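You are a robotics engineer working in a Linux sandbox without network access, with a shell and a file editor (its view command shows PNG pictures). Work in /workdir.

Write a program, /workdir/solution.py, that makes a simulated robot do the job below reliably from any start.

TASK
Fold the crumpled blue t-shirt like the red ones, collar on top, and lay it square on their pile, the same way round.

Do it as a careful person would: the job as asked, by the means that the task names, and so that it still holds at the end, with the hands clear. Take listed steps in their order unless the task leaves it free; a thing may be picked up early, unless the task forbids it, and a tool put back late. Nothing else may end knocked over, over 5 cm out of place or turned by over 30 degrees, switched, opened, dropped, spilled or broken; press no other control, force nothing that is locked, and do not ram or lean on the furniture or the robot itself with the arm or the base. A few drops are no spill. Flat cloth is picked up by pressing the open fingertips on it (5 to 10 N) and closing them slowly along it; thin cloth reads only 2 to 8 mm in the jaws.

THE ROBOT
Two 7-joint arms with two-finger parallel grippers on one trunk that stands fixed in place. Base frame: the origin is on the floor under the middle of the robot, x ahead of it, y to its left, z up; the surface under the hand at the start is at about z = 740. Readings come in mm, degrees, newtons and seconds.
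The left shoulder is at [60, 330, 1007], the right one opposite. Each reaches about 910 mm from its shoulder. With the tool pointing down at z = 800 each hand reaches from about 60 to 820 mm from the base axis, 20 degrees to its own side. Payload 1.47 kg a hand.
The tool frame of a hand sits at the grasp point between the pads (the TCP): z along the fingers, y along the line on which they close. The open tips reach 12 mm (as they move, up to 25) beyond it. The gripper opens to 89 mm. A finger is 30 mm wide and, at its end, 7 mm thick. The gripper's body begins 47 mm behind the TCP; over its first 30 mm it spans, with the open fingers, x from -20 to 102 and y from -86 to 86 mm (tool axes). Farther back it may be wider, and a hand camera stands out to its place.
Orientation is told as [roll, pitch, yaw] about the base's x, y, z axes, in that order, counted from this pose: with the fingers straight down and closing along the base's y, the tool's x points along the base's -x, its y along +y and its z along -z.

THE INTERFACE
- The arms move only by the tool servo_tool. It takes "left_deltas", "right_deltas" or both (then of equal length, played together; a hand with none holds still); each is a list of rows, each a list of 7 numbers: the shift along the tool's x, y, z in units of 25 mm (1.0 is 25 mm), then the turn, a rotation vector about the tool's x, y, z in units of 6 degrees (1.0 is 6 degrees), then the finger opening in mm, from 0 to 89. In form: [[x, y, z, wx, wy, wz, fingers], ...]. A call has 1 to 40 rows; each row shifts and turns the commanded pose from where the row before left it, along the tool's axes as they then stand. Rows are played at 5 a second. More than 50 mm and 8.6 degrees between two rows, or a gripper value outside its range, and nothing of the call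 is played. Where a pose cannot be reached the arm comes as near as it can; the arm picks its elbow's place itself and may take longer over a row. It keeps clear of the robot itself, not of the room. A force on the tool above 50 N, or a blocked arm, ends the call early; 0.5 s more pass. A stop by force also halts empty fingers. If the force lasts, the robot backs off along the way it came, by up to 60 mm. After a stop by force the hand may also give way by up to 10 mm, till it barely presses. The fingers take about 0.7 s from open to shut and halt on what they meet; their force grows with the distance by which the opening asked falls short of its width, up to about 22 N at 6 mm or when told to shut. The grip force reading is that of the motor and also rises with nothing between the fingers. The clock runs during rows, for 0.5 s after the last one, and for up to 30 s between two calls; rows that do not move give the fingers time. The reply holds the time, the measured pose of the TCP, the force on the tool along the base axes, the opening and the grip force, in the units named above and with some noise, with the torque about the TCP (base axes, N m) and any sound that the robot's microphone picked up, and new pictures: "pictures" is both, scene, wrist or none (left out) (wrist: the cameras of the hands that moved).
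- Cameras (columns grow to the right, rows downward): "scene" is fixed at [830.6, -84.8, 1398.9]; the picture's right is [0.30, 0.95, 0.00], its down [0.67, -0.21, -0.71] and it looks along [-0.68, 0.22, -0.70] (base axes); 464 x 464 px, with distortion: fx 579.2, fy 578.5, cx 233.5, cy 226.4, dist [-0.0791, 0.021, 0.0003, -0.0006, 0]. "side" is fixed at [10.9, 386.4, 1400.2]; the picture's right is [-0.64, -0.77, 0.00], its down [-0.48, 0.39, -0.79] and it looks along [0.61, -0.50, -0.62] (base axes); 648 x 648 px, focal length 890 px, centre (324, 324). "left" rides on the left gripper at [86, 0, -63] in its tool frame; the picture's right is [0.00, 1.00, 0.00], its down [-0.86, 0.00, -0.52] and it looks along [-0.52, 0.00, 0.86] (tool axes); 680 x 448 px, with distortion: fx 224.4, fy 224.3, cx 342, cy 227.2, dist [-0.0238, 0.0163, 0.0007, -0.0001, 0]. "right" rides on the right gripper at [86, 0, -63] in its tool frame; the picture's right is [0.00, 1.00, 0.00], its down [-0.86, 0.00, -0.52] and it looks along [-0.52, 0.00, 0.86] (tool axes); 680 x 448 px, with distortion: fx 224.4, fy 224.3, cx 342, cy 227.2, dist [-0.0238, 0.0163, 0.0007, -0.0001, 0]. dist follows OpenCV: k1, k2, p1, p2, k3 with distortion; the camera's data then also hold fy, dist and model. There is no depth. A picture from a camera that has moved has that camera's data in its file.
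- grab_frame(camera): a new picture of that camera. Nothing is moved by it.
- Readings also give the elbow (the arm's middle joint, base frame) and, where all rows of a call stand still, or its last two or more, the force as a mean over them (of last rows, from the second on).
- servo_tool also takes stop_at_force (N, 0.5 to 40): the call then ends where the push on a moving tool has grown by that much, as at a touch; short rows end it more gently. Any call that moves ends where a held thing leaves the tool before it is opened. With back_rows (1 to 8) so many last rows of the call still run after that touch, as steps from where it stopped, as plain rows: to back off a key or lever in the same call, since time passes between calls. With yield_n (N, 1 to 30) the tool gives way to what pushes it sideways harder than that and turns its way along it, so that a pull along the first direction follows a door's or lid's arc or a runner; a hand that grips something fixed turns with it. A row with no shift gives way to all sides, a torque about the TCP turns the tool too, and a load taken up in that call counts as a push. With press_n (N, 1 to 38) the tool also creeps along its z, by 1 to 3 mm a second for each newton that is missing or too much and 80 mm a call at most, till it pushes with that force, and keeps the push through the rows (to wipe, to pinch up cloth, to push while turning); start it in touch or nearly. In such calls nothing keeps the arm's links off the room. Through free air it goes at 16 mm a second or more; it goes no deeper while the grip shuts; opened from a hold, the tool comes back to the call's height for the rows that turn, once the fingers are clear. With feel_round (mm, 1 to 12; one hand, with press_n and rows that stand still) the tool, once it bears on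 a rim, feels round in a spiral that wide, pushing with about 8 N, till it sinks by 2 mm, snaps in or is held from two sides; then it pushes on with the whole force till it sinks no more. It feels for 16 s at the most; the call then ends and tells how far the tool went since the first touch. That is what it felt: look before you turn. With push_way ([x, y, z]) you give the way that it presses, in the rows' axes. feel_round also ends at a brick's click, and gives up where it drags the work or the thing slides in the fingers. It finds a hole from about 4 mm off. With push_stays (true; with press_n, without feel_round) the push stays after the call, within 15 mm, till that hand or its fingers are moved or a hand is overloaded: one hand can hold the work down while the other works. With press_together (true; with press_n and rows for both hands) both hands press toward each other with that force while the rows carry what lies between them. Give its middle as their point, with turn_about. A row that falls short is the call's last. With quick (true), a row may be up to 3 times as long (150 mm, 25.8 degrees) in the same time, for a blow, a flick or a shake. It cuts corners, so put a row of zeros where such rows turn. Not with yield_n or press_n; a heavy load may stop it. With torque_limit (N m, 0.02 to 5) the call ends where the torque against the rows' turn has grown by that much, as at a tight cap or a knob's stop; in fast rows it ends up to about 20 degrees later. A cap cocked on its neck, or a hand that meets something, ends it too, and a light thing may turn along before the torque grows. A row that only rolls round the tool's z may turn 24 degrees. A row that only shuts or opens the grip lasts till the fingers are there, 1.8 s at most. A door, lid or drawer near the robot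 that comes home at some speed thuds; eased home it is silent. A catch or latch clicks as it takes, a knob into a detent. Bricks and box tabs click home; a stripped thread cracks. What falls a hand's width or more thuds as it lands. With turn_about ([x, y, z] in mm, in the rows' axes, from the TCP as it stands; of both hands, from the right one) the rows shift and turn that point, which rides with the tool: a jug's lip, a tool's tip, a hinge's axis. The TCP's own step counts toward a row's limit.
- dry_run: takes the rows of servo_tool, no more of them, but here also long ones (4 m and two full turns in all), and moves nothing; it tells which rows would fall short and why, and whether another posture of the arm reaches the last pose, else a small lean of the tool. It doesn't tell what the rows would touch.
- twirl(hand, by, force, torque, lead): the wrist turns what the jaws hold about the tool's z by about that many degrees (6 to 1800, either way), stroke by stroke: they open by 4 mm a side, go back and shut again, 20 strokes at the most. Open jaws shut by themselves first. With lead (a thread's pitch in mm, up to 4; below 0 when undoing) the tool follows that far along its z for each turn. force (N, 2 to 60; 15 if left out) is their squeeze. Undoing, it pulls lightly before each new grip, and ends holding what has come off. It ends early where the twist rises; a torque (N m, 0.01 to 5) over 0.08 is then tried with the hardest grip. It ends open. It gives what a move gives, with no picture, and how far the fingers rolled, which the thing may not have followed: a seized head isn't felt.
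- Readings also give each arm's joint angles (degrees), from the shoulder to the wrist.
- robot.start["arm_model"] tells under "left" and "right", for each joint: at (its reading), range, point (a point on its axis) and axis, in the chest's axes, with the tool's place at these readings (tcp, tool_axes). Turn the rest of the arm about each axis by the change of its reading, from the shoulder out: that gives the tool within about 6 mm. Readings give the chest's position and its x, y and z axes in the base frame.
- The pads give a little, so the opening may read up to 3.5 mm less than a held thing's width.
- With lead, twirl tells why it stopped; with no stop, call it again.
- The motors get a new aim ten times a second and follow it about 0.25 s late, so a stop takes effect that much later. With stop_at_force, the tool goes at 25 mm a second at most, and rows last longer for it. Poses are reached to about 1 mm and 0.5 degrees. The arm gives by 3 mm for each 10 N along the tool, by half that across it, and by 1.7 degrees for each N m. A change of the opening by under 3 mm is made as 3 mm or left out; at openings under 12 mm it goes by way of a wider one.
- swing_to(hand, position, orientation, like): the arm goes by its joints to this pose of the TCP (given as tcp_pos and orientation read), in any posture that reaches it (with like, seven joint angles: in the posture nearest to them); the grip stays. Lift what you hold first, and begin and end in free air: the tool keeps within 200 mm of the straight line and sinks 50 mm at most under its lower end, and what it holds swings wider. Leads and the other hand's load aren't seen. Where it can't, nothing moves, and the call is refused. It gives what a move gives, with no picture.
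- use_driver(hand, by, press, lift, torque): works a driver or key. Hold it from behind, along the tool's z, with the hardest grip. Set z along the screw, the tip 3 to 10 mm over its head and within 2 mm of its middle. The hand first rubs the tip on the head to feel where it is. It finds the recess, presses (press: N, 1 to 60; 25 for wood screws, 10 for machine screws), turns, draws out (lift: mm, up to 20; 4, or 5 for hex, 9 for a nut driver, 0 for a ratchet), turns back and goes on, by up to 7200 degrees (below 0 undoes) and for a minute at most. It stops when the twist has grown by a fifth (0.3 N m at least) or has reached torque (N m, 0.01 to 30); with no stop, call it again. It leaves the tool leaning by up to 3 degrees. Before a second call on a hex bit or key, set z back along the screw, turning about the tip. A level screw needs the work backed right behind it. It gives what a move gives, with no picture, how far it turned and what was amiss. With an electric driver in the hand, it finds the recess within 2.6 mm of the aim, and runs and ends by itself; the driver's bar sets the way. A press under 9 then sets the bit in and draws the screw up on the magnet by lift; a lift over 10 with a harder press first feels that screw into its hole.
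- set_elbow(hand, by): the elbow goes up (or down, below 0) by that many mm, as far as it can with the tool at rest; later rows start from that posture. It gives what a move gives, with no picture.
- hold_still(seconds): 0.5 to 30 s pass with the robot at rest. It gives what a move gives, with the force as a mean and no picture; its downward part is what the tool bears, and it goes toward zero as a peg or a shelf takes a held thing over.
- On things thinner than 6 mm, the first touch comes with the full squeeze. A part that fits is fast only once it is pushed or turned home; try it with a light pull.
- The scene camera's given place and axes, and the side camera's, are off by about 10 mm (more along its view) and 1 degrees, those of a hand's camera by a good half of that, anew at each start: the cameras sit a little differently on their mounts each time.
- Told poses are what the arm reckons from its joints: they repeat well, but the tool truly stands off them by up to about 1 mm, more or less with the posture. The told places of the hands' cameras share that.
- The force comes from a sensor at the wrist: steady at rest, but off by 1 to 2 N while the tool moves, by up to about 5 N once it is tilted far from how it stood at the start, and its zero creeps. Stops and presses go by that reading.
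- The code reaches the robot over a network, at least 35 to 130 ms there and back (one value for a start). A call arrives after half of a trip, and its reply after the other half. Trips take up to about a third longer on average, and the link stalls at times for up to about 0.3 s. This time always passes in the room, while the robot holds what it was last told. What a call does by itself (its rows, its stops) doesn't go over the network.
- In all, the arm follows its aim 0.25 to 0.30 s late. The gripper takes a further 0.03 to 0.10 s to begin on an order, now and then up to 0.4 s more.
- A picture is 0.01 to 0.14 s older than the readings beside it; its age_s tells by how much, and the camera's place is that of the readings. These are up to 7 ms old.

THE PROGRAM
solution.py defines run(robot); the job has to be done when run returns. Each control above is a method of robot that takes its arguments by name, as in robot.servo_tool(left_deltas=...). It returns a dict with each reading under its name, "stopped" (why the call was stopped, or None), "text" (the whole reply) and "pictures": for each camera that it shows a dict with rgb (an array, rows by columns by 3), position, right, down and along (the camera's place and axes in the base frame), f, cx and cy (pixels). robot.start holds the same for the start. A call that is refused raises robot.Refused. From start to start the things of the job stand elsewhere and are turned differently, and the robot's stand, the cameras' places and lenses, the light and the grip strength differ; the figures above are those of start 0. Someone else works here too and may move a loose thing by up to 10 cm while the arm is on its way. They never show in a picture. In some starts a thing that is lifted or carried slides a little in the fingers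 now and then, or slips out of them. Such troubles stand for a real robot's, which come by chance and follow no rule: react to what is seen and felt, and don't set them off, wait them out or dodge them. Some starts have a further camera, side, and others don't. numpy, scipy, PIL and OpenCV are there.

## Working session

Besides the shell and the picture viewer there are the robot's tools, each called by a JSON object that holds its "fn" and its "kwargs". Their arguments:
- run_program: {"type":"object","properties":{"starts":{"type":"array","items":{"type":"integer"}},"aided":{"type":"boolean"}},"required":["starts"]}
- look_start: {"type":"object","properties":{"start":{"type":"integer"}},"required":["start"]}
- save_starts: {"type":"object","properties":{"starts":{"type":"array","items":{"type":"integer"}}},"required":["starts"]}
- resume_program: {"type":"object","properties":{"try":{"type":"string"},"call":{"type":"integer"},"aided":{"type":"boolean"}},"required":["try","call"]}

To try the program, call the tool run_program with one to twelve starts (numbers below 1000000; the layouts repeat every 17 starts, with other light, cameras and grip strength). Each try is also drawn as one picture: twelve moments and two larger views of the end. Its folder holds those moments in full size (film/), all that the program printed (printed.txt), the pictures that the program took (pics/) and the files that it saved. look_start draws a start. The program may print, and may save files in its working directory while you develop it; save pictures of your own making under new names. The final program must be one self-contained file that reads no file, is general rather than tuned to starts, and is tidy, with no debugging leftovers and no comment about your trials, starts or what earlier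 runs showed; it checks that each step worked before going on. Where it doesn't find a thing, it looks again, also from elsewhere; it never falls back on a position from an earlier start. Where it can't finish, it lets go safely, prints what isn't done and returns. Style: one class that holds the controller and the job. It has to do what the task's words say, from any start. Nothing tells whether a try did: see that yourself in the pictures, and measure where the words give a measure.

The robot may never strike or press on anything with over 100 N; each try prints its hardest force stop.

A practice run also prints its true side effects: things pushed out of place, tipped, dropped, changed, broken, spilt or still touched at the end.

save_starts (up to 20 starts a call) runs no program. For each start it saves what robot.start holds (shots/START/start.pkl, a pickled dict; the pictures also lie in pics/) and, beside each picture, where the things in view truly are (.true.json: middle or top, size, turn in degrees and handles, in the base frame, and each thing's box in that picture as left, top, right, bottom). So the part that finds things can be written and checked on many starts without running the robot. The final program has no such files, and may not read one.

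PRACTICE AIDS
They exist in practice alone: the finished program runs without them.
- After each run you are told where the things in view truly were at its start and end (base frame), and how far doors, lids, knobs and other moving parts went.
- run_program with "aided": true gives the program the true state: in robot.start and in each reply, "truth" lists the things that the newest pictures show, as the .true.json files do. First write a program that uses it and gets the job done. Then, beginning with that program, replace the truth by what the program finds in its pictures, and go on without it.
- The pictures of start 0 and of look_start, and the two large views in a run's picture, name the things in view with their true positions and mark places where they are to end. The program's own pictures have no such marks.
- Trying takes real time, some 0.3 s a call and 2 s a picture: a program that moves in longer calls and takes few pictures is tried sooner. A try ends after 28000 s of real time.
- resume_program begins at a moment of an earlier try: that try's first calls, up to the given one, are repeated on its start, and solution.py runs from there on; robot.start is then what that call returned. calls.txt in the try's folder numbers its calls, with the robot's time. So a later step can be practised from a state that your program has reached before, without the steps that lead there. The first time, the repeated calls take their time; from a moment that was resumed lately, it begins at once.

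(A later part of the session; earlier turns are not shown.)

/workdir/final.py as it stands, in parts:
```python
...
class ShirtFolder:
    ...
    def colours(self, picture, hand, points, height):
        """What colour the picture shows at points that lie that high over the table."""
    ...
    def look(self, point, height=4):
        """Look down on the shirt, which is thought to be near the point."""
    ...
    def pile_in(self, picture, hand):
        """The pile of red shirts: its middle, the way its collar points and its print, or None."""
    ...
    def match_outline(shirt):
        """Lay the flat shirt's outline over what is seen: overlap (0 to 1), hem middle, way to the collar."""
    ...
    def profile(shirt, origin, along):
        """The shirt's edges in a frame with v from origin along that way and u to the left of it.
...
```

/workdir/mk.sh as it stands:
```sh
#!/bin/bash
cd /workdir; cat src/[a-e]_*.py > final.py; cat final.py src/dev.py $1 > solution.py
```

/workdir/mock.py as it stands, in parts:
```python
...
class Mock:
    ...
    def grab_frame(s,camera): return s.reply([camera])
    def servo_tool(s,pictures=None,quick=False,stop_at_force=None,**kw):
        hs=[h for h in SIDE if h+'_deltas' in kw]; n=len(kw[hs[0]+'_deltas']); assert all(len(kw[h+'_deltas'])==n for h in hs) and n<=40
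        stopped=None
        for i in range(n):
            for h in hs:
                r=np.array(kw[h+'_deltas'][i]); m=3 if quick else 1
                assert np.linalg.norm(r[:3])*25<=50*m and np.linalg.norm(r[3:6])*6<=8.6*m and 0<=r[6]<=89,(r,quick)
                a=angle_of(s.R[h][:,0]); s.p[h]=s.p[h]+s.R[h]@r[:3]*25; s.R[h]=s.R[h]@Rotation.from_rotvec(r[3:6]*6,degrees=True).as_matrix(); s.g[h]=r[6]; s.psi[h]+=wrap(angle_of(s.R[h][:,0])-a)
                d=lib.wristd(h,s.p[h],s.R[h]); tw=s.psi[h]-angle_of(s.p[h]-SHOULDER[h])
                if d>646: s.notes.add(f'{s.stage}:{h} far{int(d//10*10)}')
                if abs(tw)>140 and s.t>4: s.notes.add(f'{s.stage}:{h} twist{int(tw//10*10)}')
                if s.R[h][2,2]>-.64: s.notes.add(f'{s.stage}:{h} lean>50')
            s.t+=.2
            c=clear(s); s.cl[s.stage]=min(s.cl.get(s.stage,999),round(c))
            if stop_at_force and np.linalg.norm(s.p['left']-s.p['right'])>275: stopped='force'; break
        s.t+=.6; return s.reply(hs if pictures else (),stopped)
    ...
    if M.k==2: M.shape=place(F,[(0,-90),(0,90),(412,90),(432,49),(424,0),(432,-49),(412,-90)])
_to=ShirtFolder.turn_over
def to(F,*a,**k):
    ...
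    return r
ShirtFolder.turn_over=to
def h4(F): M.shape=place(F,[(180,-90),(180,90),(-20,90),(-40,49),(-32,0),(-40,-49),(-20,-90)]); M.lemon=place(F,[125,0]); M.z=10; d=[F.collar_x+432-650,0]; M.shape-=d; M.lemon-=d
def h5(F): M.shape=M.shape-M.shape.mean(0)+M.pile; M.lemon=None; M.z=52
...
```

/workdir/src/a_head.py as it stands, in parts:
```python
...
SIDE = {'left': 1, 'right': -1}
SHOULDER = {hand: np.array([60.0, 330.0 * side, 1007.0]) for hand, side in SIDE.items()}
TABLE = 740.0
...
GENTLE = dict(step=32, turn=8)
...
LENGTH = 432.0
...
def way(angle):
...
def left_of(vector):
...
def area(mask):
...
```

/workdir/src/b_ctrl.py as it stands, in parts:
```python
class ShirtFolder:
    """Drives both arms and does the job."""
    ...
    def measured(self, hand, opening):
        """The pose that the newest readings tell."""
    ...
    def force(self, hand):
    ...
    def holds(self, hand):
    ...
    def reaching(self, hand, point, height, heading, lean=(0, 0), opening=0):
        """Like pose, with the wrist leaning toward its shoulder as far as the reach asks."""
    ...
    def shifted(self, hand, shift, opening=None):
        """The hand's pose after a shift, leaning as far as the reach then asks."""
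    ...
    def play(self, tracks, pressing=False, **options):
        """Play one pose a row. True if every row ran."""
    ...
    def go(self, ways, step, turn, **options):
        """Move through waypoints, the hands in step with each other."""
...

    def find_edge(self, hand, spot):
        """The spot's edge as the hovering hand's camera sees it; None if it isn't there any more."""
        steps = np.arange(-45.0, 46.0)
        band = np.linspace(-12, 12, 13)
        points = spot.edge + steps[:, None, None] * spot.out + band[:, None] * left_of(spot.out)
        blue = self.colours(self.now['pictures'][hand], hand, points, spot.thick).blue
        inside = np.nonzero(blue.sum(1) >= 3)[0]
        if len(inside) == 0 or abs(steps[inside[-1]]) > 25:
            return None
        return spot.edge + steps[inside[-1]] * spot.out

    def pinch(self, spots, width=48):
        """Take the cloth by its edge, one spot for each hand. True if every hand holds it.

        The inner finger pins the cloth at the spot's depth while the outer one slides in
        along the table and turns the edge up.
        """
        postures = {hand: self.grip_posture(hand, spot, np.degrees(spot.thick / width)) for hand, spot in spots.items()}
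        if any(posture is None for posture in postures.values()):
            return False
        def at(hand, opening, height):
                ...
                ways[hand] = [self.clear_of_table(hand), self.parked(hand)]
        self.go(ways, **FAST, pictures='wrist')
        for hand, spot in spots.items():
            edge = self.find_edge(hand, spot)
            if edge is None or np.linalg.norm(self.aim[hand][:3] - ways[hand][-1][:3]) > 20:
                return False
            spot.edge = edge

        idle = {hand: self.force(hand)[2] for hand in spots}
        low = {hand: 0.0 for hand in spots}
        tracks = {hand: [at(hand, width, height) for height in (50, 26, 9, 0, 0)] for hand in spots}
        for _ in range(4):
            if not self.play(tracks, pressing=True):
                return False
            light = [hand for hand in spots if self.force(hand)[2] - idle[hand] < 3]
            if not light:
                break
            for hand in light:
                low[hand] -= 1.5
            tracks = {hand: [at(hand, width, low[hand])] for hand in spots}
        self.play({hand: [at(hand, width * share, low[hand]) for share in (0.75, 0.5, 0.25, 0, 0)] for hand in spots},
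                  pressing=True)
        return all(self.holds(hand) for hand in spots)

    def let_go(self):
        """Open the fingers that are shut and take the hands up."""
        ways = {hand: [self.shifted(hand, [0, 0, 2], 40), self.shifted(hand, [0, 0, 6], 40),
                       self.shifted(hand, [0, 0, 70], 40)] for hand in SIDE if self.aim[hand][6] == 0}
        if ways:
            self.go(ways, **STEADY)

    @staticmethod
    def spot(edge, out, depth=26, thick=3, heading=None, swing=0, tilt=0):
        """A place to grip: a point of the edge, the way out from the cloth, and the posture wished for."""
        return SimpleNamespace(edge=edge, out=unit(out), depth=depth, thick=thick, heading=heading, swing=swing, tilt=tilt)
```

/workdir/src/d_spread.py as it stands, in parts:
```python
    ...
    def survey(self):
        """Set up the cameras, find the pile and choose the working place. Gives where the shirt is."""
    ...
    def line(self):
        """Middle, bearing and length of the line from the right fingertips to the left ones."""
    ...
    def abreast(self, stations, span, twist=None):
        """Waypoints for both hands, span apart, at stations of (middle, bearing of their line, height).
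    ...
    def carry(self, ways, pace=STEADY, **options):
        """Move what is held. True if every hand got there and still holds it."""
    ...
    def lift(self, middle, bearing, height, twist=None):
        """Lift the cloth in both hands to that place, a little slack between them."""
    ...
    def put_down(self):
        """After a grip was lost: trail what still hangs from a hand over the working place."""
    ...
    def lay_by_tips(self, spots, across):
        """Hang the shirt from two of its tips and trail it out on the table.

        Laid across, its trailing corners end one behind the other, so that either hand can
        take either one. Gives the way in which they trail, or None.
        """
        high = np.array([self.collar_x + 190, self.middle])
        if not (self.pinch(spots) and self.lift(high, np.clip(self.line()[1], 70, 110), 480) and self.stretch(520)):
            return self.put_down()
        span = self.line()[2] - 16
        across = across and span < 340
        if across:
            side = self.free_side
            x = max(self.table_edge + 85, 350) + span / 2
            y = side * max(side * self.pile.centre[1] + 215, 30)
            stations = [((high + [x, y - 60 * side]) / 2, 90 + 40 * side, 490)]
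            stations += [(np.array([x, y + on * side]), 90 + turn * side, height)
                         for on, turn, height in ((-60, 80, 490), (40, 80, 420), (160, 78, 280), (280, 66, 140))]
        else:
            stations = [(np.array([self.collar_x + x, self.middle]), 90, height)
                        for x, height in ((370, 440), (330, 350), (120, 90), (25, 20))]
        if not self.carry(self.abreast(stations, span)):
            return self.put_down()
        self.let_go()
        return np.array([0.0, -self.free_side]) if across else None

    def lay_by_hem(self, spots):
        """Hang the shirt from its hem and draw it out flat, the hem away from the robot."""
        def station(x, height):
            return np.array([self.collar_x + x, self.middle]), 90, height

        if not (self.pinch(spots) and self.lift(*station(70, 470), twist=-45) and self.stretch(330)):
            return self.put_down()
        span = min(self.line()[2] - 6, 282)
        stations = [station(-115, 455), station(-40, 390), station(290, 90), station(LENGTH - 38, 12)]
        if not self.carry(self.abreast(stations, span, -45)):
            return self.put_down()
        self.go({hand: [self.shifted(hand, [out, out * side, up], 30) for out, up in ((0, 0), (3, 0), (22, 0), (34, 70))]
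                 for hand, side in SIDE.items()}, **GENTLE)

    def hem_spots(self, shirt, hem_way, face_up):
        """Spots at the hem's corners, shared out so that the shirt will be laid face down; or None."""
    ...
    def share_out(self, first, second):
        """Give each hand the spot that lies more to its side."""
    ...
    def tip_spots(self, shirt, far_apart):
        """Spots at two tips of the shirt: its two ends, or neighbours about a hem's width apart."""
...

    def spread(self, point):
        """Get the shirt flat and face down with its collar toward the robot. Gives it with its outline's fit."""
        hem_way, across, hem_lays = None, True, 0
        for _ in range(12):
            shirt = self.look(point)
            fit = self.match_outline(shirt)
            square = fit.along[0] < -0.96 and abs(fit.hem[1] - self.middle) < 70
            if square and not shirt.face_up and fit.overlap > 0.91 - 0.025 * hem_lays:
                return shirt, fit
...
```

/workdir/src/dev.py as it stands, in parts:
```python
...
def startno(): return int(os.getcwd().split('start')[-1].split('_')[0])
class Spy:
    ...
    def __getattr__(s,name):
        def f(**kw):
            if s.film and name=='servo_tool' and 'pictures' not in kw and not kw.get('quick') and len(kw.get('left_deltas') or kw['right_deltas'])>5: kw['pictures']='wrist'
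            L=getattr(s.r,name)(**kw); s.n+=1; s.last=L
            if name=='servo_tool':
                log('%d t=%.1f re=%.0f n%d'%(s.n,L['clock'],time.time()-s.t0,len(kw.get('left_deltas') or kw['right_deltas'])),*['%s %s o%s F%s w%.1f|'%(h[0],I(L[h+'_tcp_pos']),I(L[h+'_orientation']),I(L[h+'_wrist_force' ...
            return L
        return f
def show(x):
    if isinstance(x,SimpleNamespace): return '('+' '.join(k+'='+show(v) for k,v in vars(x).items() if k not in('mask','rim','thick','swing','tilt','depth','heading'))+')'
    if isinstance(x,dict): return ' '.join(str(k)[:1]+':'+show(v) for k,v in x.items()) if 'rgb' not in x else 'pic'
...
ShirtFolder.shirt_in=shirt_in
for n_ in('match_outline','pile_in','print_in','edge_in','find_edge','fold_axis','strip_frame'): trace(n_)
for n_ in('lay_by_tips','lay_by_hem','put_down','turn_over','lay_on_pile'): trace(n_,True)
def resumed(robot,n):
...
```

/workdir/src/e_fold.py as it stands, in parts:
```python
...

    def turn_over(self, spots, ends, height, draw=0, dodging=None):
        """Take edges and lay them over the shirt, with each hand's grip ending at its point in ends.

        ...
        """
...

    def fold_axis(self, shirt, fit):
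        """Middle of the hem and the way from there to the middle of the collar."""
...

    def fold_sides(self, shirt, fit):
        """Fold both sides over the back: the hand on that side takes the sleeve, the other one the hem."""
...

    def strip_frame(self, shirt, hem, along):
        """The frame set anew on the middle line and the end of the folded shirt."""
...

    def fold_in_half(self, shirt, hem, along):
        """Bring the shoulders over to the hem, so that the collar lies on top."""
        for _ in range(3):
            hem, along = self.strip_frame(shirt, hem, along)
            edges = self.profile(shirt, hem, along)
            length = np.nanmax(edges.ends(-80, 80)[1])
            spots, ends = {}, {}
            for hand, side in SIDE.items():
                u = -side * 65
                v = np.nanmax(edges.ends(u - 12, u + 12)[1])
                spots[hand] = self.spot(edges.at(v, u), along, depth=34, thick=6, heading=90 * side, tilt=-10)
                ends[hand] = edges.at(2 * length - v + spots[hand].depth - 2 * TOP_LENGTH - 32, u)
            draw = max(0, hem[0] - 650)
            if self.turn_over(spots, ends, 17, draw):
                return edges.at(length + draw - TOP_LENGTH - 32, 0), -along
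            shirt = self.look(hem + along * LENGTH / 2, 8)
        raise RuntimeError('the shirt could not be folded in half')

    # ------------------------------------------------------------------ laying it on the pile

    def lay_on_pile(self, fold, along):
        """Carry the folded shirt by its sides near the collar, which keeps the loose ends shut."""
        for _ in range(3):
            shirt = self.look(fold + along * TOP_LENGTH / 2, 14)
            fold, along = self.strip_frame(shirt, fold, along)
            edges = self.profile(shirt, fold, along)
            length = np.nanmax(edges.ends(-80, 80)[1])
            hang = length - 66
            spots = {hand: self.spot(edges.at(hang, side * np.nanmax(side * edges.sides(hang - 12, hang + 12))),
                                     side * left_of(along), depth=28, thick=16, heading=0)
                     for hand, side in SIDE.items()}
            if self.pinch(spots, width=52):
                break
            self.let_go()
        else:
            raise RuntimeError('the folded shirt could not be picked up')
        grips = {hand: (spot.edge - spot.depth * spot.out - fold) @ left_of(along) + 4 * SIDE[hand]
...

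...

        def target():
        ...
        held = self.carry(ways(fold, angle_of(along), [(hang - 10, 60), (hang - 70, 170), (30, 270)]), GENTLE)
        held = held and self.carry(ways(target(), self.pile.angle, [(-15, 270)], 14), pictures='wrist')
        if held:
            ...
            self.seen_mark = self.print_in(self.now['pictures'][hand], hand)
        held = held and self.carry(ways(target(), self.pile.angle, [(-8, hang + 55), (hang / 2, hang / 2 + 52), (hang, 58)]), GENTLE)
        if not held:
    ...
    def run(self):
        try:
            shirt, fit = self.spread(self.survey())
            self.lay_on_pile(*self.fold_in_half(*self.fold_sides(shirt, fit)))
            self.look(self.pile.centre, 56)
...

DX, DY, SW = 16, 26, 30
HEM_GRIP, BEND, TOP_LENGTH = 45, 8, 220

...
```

View /workdir/v/m.png

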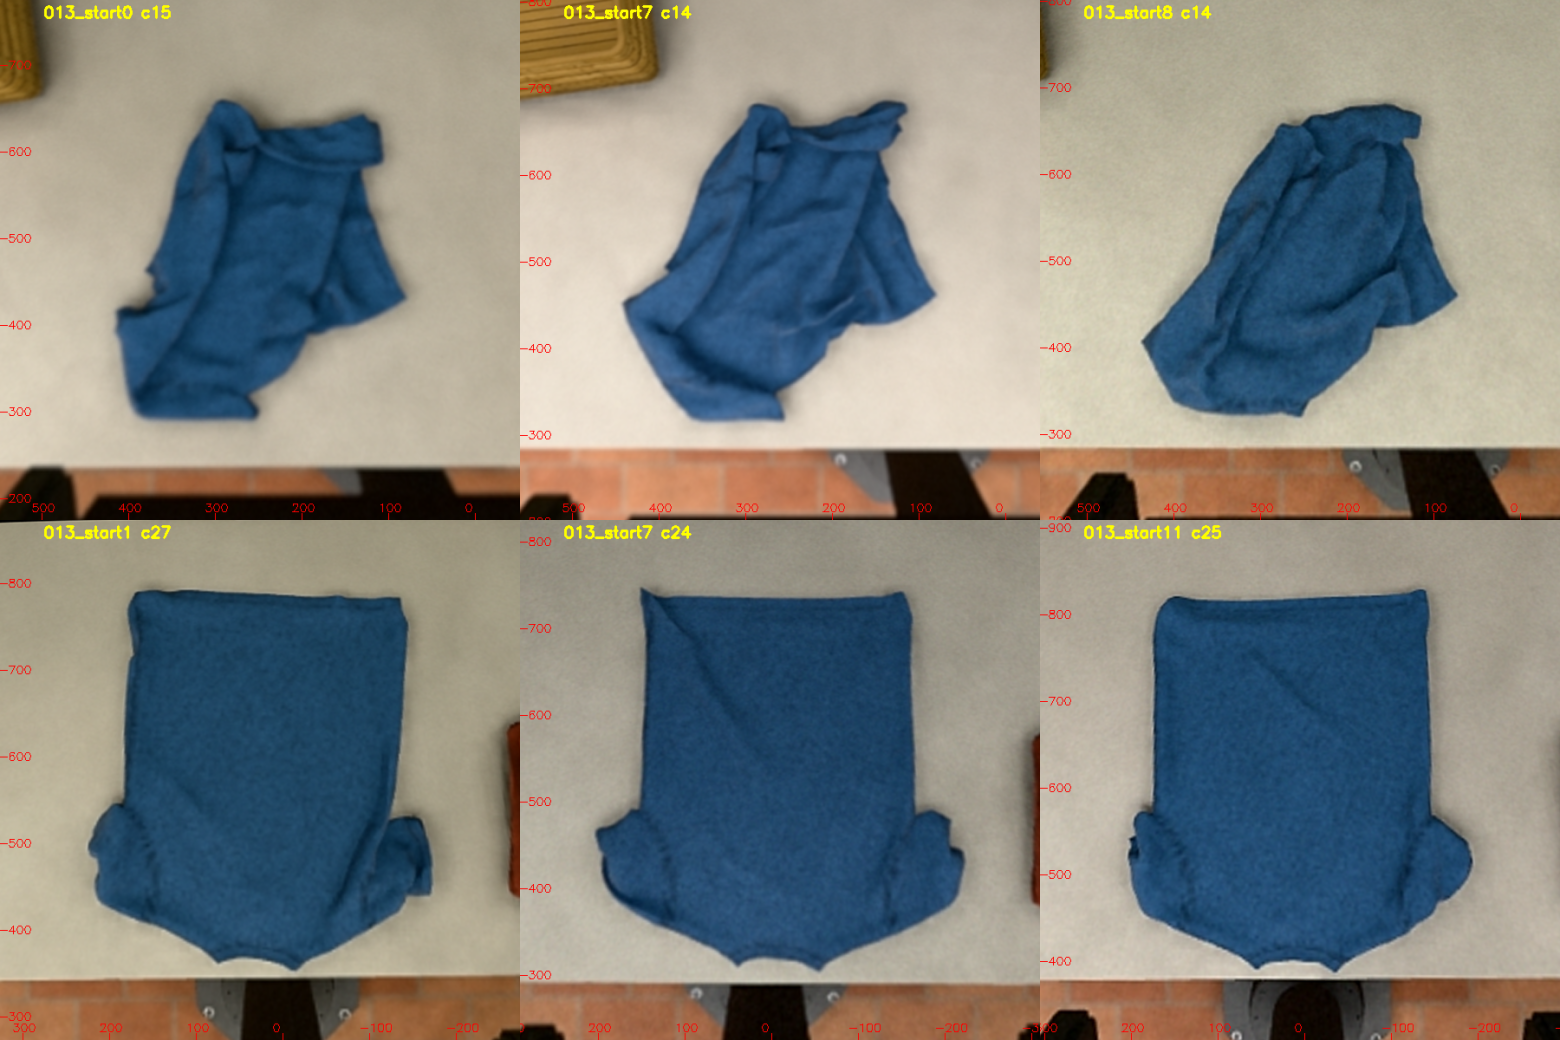

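```bash
cd /workdir && python3 - <<'E'
p='src/b_ctrl.py'; s=open(p).read()
old=s[s.index("    def find_edge("):s.index("    def pinch(")]
new='''    def find_edge(self, hand, spot, within=25):
        """The spot's edge as the hand's newest picture shows it; None if it isn't there any more."""
        steps = np.arange(-within - 20.0, within + 21)
        points = spot.edge + steps[:, None, None] * spot.out + np.linspace(-12, 12, 13)[:, None] * left_of(spot.out)
        blue = self.colours(self.now['pictures'][hand], hand, points, spot.thick).blue
        inside = np.nonzero(blue.sum(1) >= 3)[0]
        if len(inside) == 0 or abs(steps[inside[-1]]) > within:
            return None
        return spot.edge + steps[inside[-1]] * spot.out

'''
s=s.replace(old,new)
s=s.replace("def pinch(self, spots, width=48):","def pinch(self, spots, width=48, soft=False):")
old=s[s.index("        idle = {hand: self.force"):s.index("    def let_go(")]
new='''        idle = {hand: self.force(hand)[2] for hand in spots}
        low = {hand: -1.5 for hand in spots}
        tracks = {hand: [at(hand, width, height) for height in (50, 24, 8, 1, -1.5, -1.5)] for hand in spots}
        for _ in range(5):
            if not self.play(tracks, pressing=True):
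                return False
            light = [hand for hand in spots if self.force(hand)[2] - idle[hand] < 3]
            if not light:
                break
            for hand in light:
                low[hand] -= 1.2
            tracks = {hand: [at(hand, width, low[hand])] for hand in spots}
        shares = np.r_[np.linspace(1, 0, 8 if soft else 5), 0]
        tracks = {hand: [np.r_[at(hand, width * ahead, low[hand] + (1 - ahead) ** 2 * spot.ease)[:6], width * share]
                         for share, ahead in zip(shares, np.r_[shares[1:], 0])] for hand, spot in spots.items()}
        done = self.play(tracks, pressing=True, **(dict(press_n=8) if soft else {}))
        if soft:
            self.aim.update({hand: self.measured(hand, 0) - [0, 0, 2, 0, 0, 0, 0] for hand in spots})
        return done and all(self.holds(hand) for hand in spots)

'''
s=s.replace(old,new)
s=s.replace("thick=3, heading=None, swing=0, tilt=0):","thick=3, heading=None, swing=0, tilt=0, ease=1):")
s=s.replace("swing=swing, tilt=tilt)","swing=swing, tilt=tilt, ease=ease)")
open(p,'w').write(s)

p='src/d_spread.py'; s=open(p).read()
old=s[s.index("        else:\n            stations = [(np.array([self.collar_x + x"):s.index("    def lay_by_hem(")]
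new='''        else:
            stations = [(np.array([self.collar_x + x, self.middle]), 90, height)
                        for x, height in ((340, 470), (250, 390), (130, 260), (20, 140))]
        if not self.carry(self.abreast(stations, span)):
            return self.put_down()
        self.let_go()
        return np.array([0.0, -self.free_side] if across else [1.0, 0.0])

'''
s=s.replace(old,new)
s=s.replace("self.lift(*station(70, 470), twist=-45)","self.lift(*station(70, 470), twist=TW)")
s=s.replace("""        stations = [station(-115, 455), station(-40, 390), station(290, 90), station(LENGTH - 38, 12)]
        if not self.carry(self.abreast(stations, span, -45)):
""","""        ways = self.abreast([station(*each) for each in HEM_PATH], span, TW)
        last = self.abreast([station(LENGTH - 30, 12)], span, -45)
        if not self.carry({hand: ways[hand] + last[hand] for hand in SIDE}):
""")
old=s[s.index("    def spread("):]
new='''    def lies_ready(self, shirt, slack):
        """Whether the shirt lies flat, face down and square to the robot, to within slack."""
        fit = self.match_outline(shirt)
        if shirt.face_up or fit.overlap < 0.84 or fit.along[0] > -0.98 or abs(fit.hem[1] - self.middle) > 70:
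            return False
        edges = self.profile(shirt, *self.fold_axis(shirt, fit))
        shortfalls = [300 - np.diff(edges.sides(30, 200), axis=0).min(), 422 - np.nanmax(edges.ends(-80, 80)),
                      np.abs(edges.ends(-130, 130)[0]).max() - 12, 188 - np.nanmax(np.abs(edges.sides(250, 340)), 1).min()]
        return np.max(shortfalls) < slack

    def spread(self, point):
        """Get the shirt flat and face down with its collar toward the robot. Gives it as it then lies."""
        hem_way, across, hem_lays, fresh = None, True, 0, True
        for _ in range(12):
            shirt = self.look(point)
            if hem_way is None and self.lies_ready(shirt, 5 * max(hem_lays, 1)):
                return shirt
            fit = self.match_outline(shirt)
            if fit.overlap > 0.72 and hem_way is None and fresh:
                hem_way = -fit.along
            spots = None if hem_way is None else self.hem_spots(shirt, hem_way, shirt.face_up)
            if spots:
                hem_way = self.lay_by_hem(spots)
                hem_lays, fresh = hem_lays + 1, False
            elif fit.overlap > 0.72:
                edges = self.profile(shirt, fit.hem, fit.along)
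                hem_way = self.lay_by_tips(self.share_out(*(
                    self.spot(edges.at(np.nanmax(edges.ends(u - 10, u + 10)), u), fit.along) for u in (-115, 115))),
                    shirt.face_up or fit.along[0] > 0)
                fresh = True
            else:
                bundle = area(shirt.mask) < 60000
                hem_way = self.lay_by_tips(self.tip_spots(shirt, bundle), across and bundle)
                across, fresh = across and not bundle, True
            sideways = hem_way is not None and hem_way[0] == 0
            point = np.array([self.collar_x + 200, self.line()[0][1] - 100 * self.free_side if sideways else self.middle])
        raise RuntimeError('the shirt could not be spread out')

'''
s=s.replace(old,new)
open(p,'w').write(s)

p='src/e_fold.py'; s=open(p).read()
old=s[s.index("    def turn_over("):s.index("    def fold_axis(")]
new='''    def arc(self, hand, start, end, shares, height, lean, dodge=(0, 0)):
        """Poses on the low arc along which a gripped edge is turned over, ending at that height."""
        top = 0.35 * np.linalg.norm(end - start)
        return [self.reaching(hand, start + share * (end - start), top * (4 * share * (1 - share)) ** 0.9 + height * share ** 0.5,
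                              self.aim[hand][3], lean + share * np.array(dodge)) for share in shares]

    def stroke_off(self, hand, onward, length):
        """Poses with which the fingers open and stroke the gripped edge flat."""
        return [self.shifted(hand, np.r_[on * onward, up], 30)
                for on, up in ((8, 0), (14, 0), (length - 15, 1), (length, 10), (length, 70))]

'''
s=s.replace(old,new)
old=s[s.index("    def fold_sides("):s.index("    def strip_frame(")]
new='''    def fold_side(self, shirt, hem, along, near):
        """Fold one side over the back: the hand on that side takes the sleeve, the other one the hem."""
        far, side = OTHER[near], -SIDE[near]
        edges = self.profile(shirt, hem, along)
        sleeve = 270 + np.nanargmax(ndimage.uniform_filter1d(np.nanmax(side * edges.sides(270, 335), 0), 30))
        spots, ends = {}, {}
        for hand, v, bend, posture in ((far, HEM_GRIP, BEND[0], dict(swing=-30 * SIDE[far])), (near, sleeve, BEND[1], dict(tilt=16, ease=3))):
            u = np.nanmax(side * edges.sides(v - 12, v + 12))
            spots[hand] = self.spot(edges.at(v, side * u), side * left_of(along), **posture)
            ends[hand] = edges.at(v, side * (self.pile.width - u + spots[hand].depth + bend))
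        if not self.pinch(spots):
            return False
        ways = {}
        for hand, spot in spots.items():
            facing = way(self.aim[hand][3])
            ways[hand] = self.arc(hand, spot.edge - spot.depth * spot.out, ends[hand], (0.15, 0.5, 0.82, 1), 13,
                                  facing * (self.aim[hand][4:6] @ facing), (-16, 26 * SIDE[hand]) if hand == near else (0, 0))
        return self.carry(ways, GENTLE) and self.go({hand: self.stroke_off(hand, -spots[hand].out, STROKE) for hand in SIDE}, **GENTLE)

    def fold_sides(self, shirt):
        """Fold both sides in. Gives the shirt as it then lies, the middle of its hem and the way to its collar."""
        hem, along = self.fold_axis(shirt, self.match_outline(shirt))
        for near in ('right', 'left')[::self.free_side]:
            for _ in range(3):
                done = self.fold_side(shirt, hem, along, near)
                self.let_go()
                shirt = self.look(hem + along * LENGTH / 2, 6)
                if done:
                    break
            else:
                raise RuntimeError('a side of the shirt could not be folded in')
        return shirt, hem, along

'''
s=s.replace(old,new)
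old=s[s.index("    def fold_in_half("):s.index("    # ------------------------------------------------------------------ laying it")]
new='''    def fold_in_half(self, shirt, hem, along):
        """Draw the shirt within easy reach and bring its shoulders over to the hem, so that the collar lies on top."""
        for _ in range(3):
            hem, along = self.strip_frame(shirt, hem, along)
            edges = self.profile(shirt, hem, along)
            length = np.nanmax(edges.ends(-80, 80)[1])
            spots = {hand: self.spot(edges.at(np.nanmax(edges.ends(u - 12, u + 12)[1]), u), along, depth=32,
                                     heading=90 * side, tilt=-4, ease=0 if SOFT else 4)
                     for hand, side in SIDE.items() for u in [-side * 68]}
            if self.pinch(spots, soft=SOFT):
                break
            self.let_go()
            shirt = self.look(hem + along * LENGTH / 2, 8)
        else:
            raise RuntimeError('the shirt could not be folded in half')
        draw = max(0, hem[0] - 640)
        overlap = 2 * TOP_LENGTH + 30 - length
        starts, ends, ways = {}, {}, {}
        for hand, spot in spots.items():
            grip = spot.edge - spot.depth * along
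            starts[hand] = grip + draw * along
            ends[hand] = starts[hand] + (length - overlap - 8 - 2 * (grip - hem) @ along) * along
            lean = np.array([0, 8 * SIDE[hand]])
            ways[hand] = [self.reaching(hand, point, 16, self.aim[hand][3], lean) for point in (grip, starts[hand])]
            ways[hand] += self.arc(hand, starts[hand], ends[hand], (0.15, 0.4, 0.6), 17, lean)
        if self.carry(ways, GENTLE, pictures='wrist'):
            expected = self.spot(hem + draw * along, -along)
            seen = [edge for edge in (self.find_edge(hand, expected, 50) for hand in SIDE) if edge is not None]
            shift = np.mean(seen, 0) - expected.edge if seen else 0
            if self.carry({hand: self.arc(hand, starts[hand], ends[hand] + shift, (0.82, 1), 17, np.array([0, 8 * side]))
                           for hand, side in SIDE.items()}, GENTLE):
                self.go({hand: self.stroke_off(hand, -along, 60) for hand in SIDE}, **GENTLE)
                return expected.edge + shift + (TOP_LENGTH - overlap) * along, -along
        raise RuntimeError('the shirt slipped while it was folded in half')

'''
s=s.replace(old,new)
s=s.replace("hang = length - 66","hang = length - 78")
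s=s.replace("depth=28, thick=16, heading=0)","depth=40, thick=THICK, heading=0, ease=0 if SOFT else 4)")
s=s.replace("if self.pinch(spots, width=52):","if self.pinch(spots, width=64, soft=SOFT):")
old=s[s.index("        held = held and self.carry(ways(target(), self.pile.angle, [(-15"):s.index("        held = held and self.carry(ways(target(), self.pile.angle, [(-8")]
new='''        held = held and self.carry(ways(target(), self.pile.angle, [(-65, 270)], 14), pictures='wrist')
        if held:
            self.seen = [self.pile_in(self.now['pictures'][hand], hand) for hand in SIDE]
'''
s=s.replace(old,new)
s=s.replace("            shirt, fit = self.spread(self.survey())\n            self.lay_on_pile(*self.fold_in_half(*self.fold_sides(shirt, fit)))","            shirt = self.spread(self.survey())\n            self.lay_on_pile(*self.fold_in_half(*self.fold_sides(shirt)))")
s=s.replace("DX, DY, SW = 16, 26, 30\nHEM_GRIP, BEND, TOP_LENGTH = 45, 8, 220","HEM_GRIP, BEND, TOP_LENGTH, STROKE, SOFT, THICK = 26, (22, 12), 222, 55, False, 15\nTW, HEM_PATH = -45, ((-115, 455), (-40, 390), (290, 90))")
open(p,'w').write(s)
p='src/a_head.py'; s=open(p).read()
s=s.replace("SHOULDER = {","OTHER = {'left': 'right', 'right': 'left'}\nSHOULDER = {")
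open(p,'w').write(s)

p='src/dev.py'; s=open(p).read()
s=s.replace("'turn_over',","'pinch',").replace("'find_edge',","'find_edge','lies_ready',")
s=s.replace("for n_ in('lay_by_tips','lay_by_hem','put_down',","for n_ in('put_down',")
s=s.replace("'depth','heading')","'depth','heading','ease','mark')")
s=s.replace("len(kw.get('left_deltas') or kw['right_deltas'])>5","(len(kw.get('left_deltas') or kw['right_deltas'])>3 and any(kw[k][-1][6]==0 for k in kw if 'deltas' in k))")
s=s.replace("kw['pictures']='wrist'","kw['pictures']='both' if 'stop_at_force' in kw else 'wrist'")
s=s.replace("            L=getattr(s.r,name)(**kw); s.n+=1; s.last=L\n","""            L=getattr(s.r,name)(**kw); s.n+=1; s.last=L
            if s.film and name=='servo_tool':
                for k,p in (L.get('pictures') or {}).items(): cv2.imwrite('c%03d_%s.jpg'%(s.n,k[:2]),p['rgb'][:,:,::-1])
""")
open(p,'w').write(s)
p='mock.py'; s=open(p).read()
s=s.replace("_to=ShirtFolder.turn_over","_to=ShirtFolder.fold_side").replace("ShirtFolder.turn_over=to","ShirtFolder.fold_side=to")
s=s.replace("stop_at_force=None,**kw","stop_at_force=None,press_n=None,**kw").replace("F.collar_x+432-650","F.collar_x+432-640")
open(p,'w').write(s)
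E
cat > v1.py <<'E'
k_=startno()//17
SOFT=bool(k_%2); THICK=11 if SOFT else 15
TW,HEM_PATH=[(-45,HEM_PATH),(-10,HEM_PATH),(-75,HEM_PATH),(-45,((-150,450),(-150,330),(-100,300),(290,70)))][k_//2%4]
E
./mk.sh v1.py && python3 mock.py 16 0 8 1 11 2>&1 | cut -c1-330
```

```text
16 100 ['fold_in_half:left twist140', 'fold_in_half:right twist-150'] {'lay_by_tips': 50, 'lay_by_hem': 50, 'fold_in_half': 55, 'lay_on_pile': -18}
0 99 ['fold_in_half:right twist-150', 'fold_in_half:right twist-160'] {'lay_by_tips': 59, 'lay_by_hem': 51, 'fold_sides': 62, 'fold_in_half': 55, 'lay_on_pile': 43}
Not done: a side of the shirt could not be folded in
8 58 [] {'lay_by_tips': 58, 'lay_by_hem': 49}
1 100 ['fold_in_half:left twist140', 'fold_in_half:right twist-150'] {'lay_by_tips': 52, 'lay_by_hem': 38, 'fold_sides': 41, 'fold_in_half': 55, 'lay_on_pile': 43}
Not done: a side of the shirt could not be folded in
11 47 ['lay_by_hem:left far640'] {'lay_by_tips': 42, 'lay_by_hem': 63}
```

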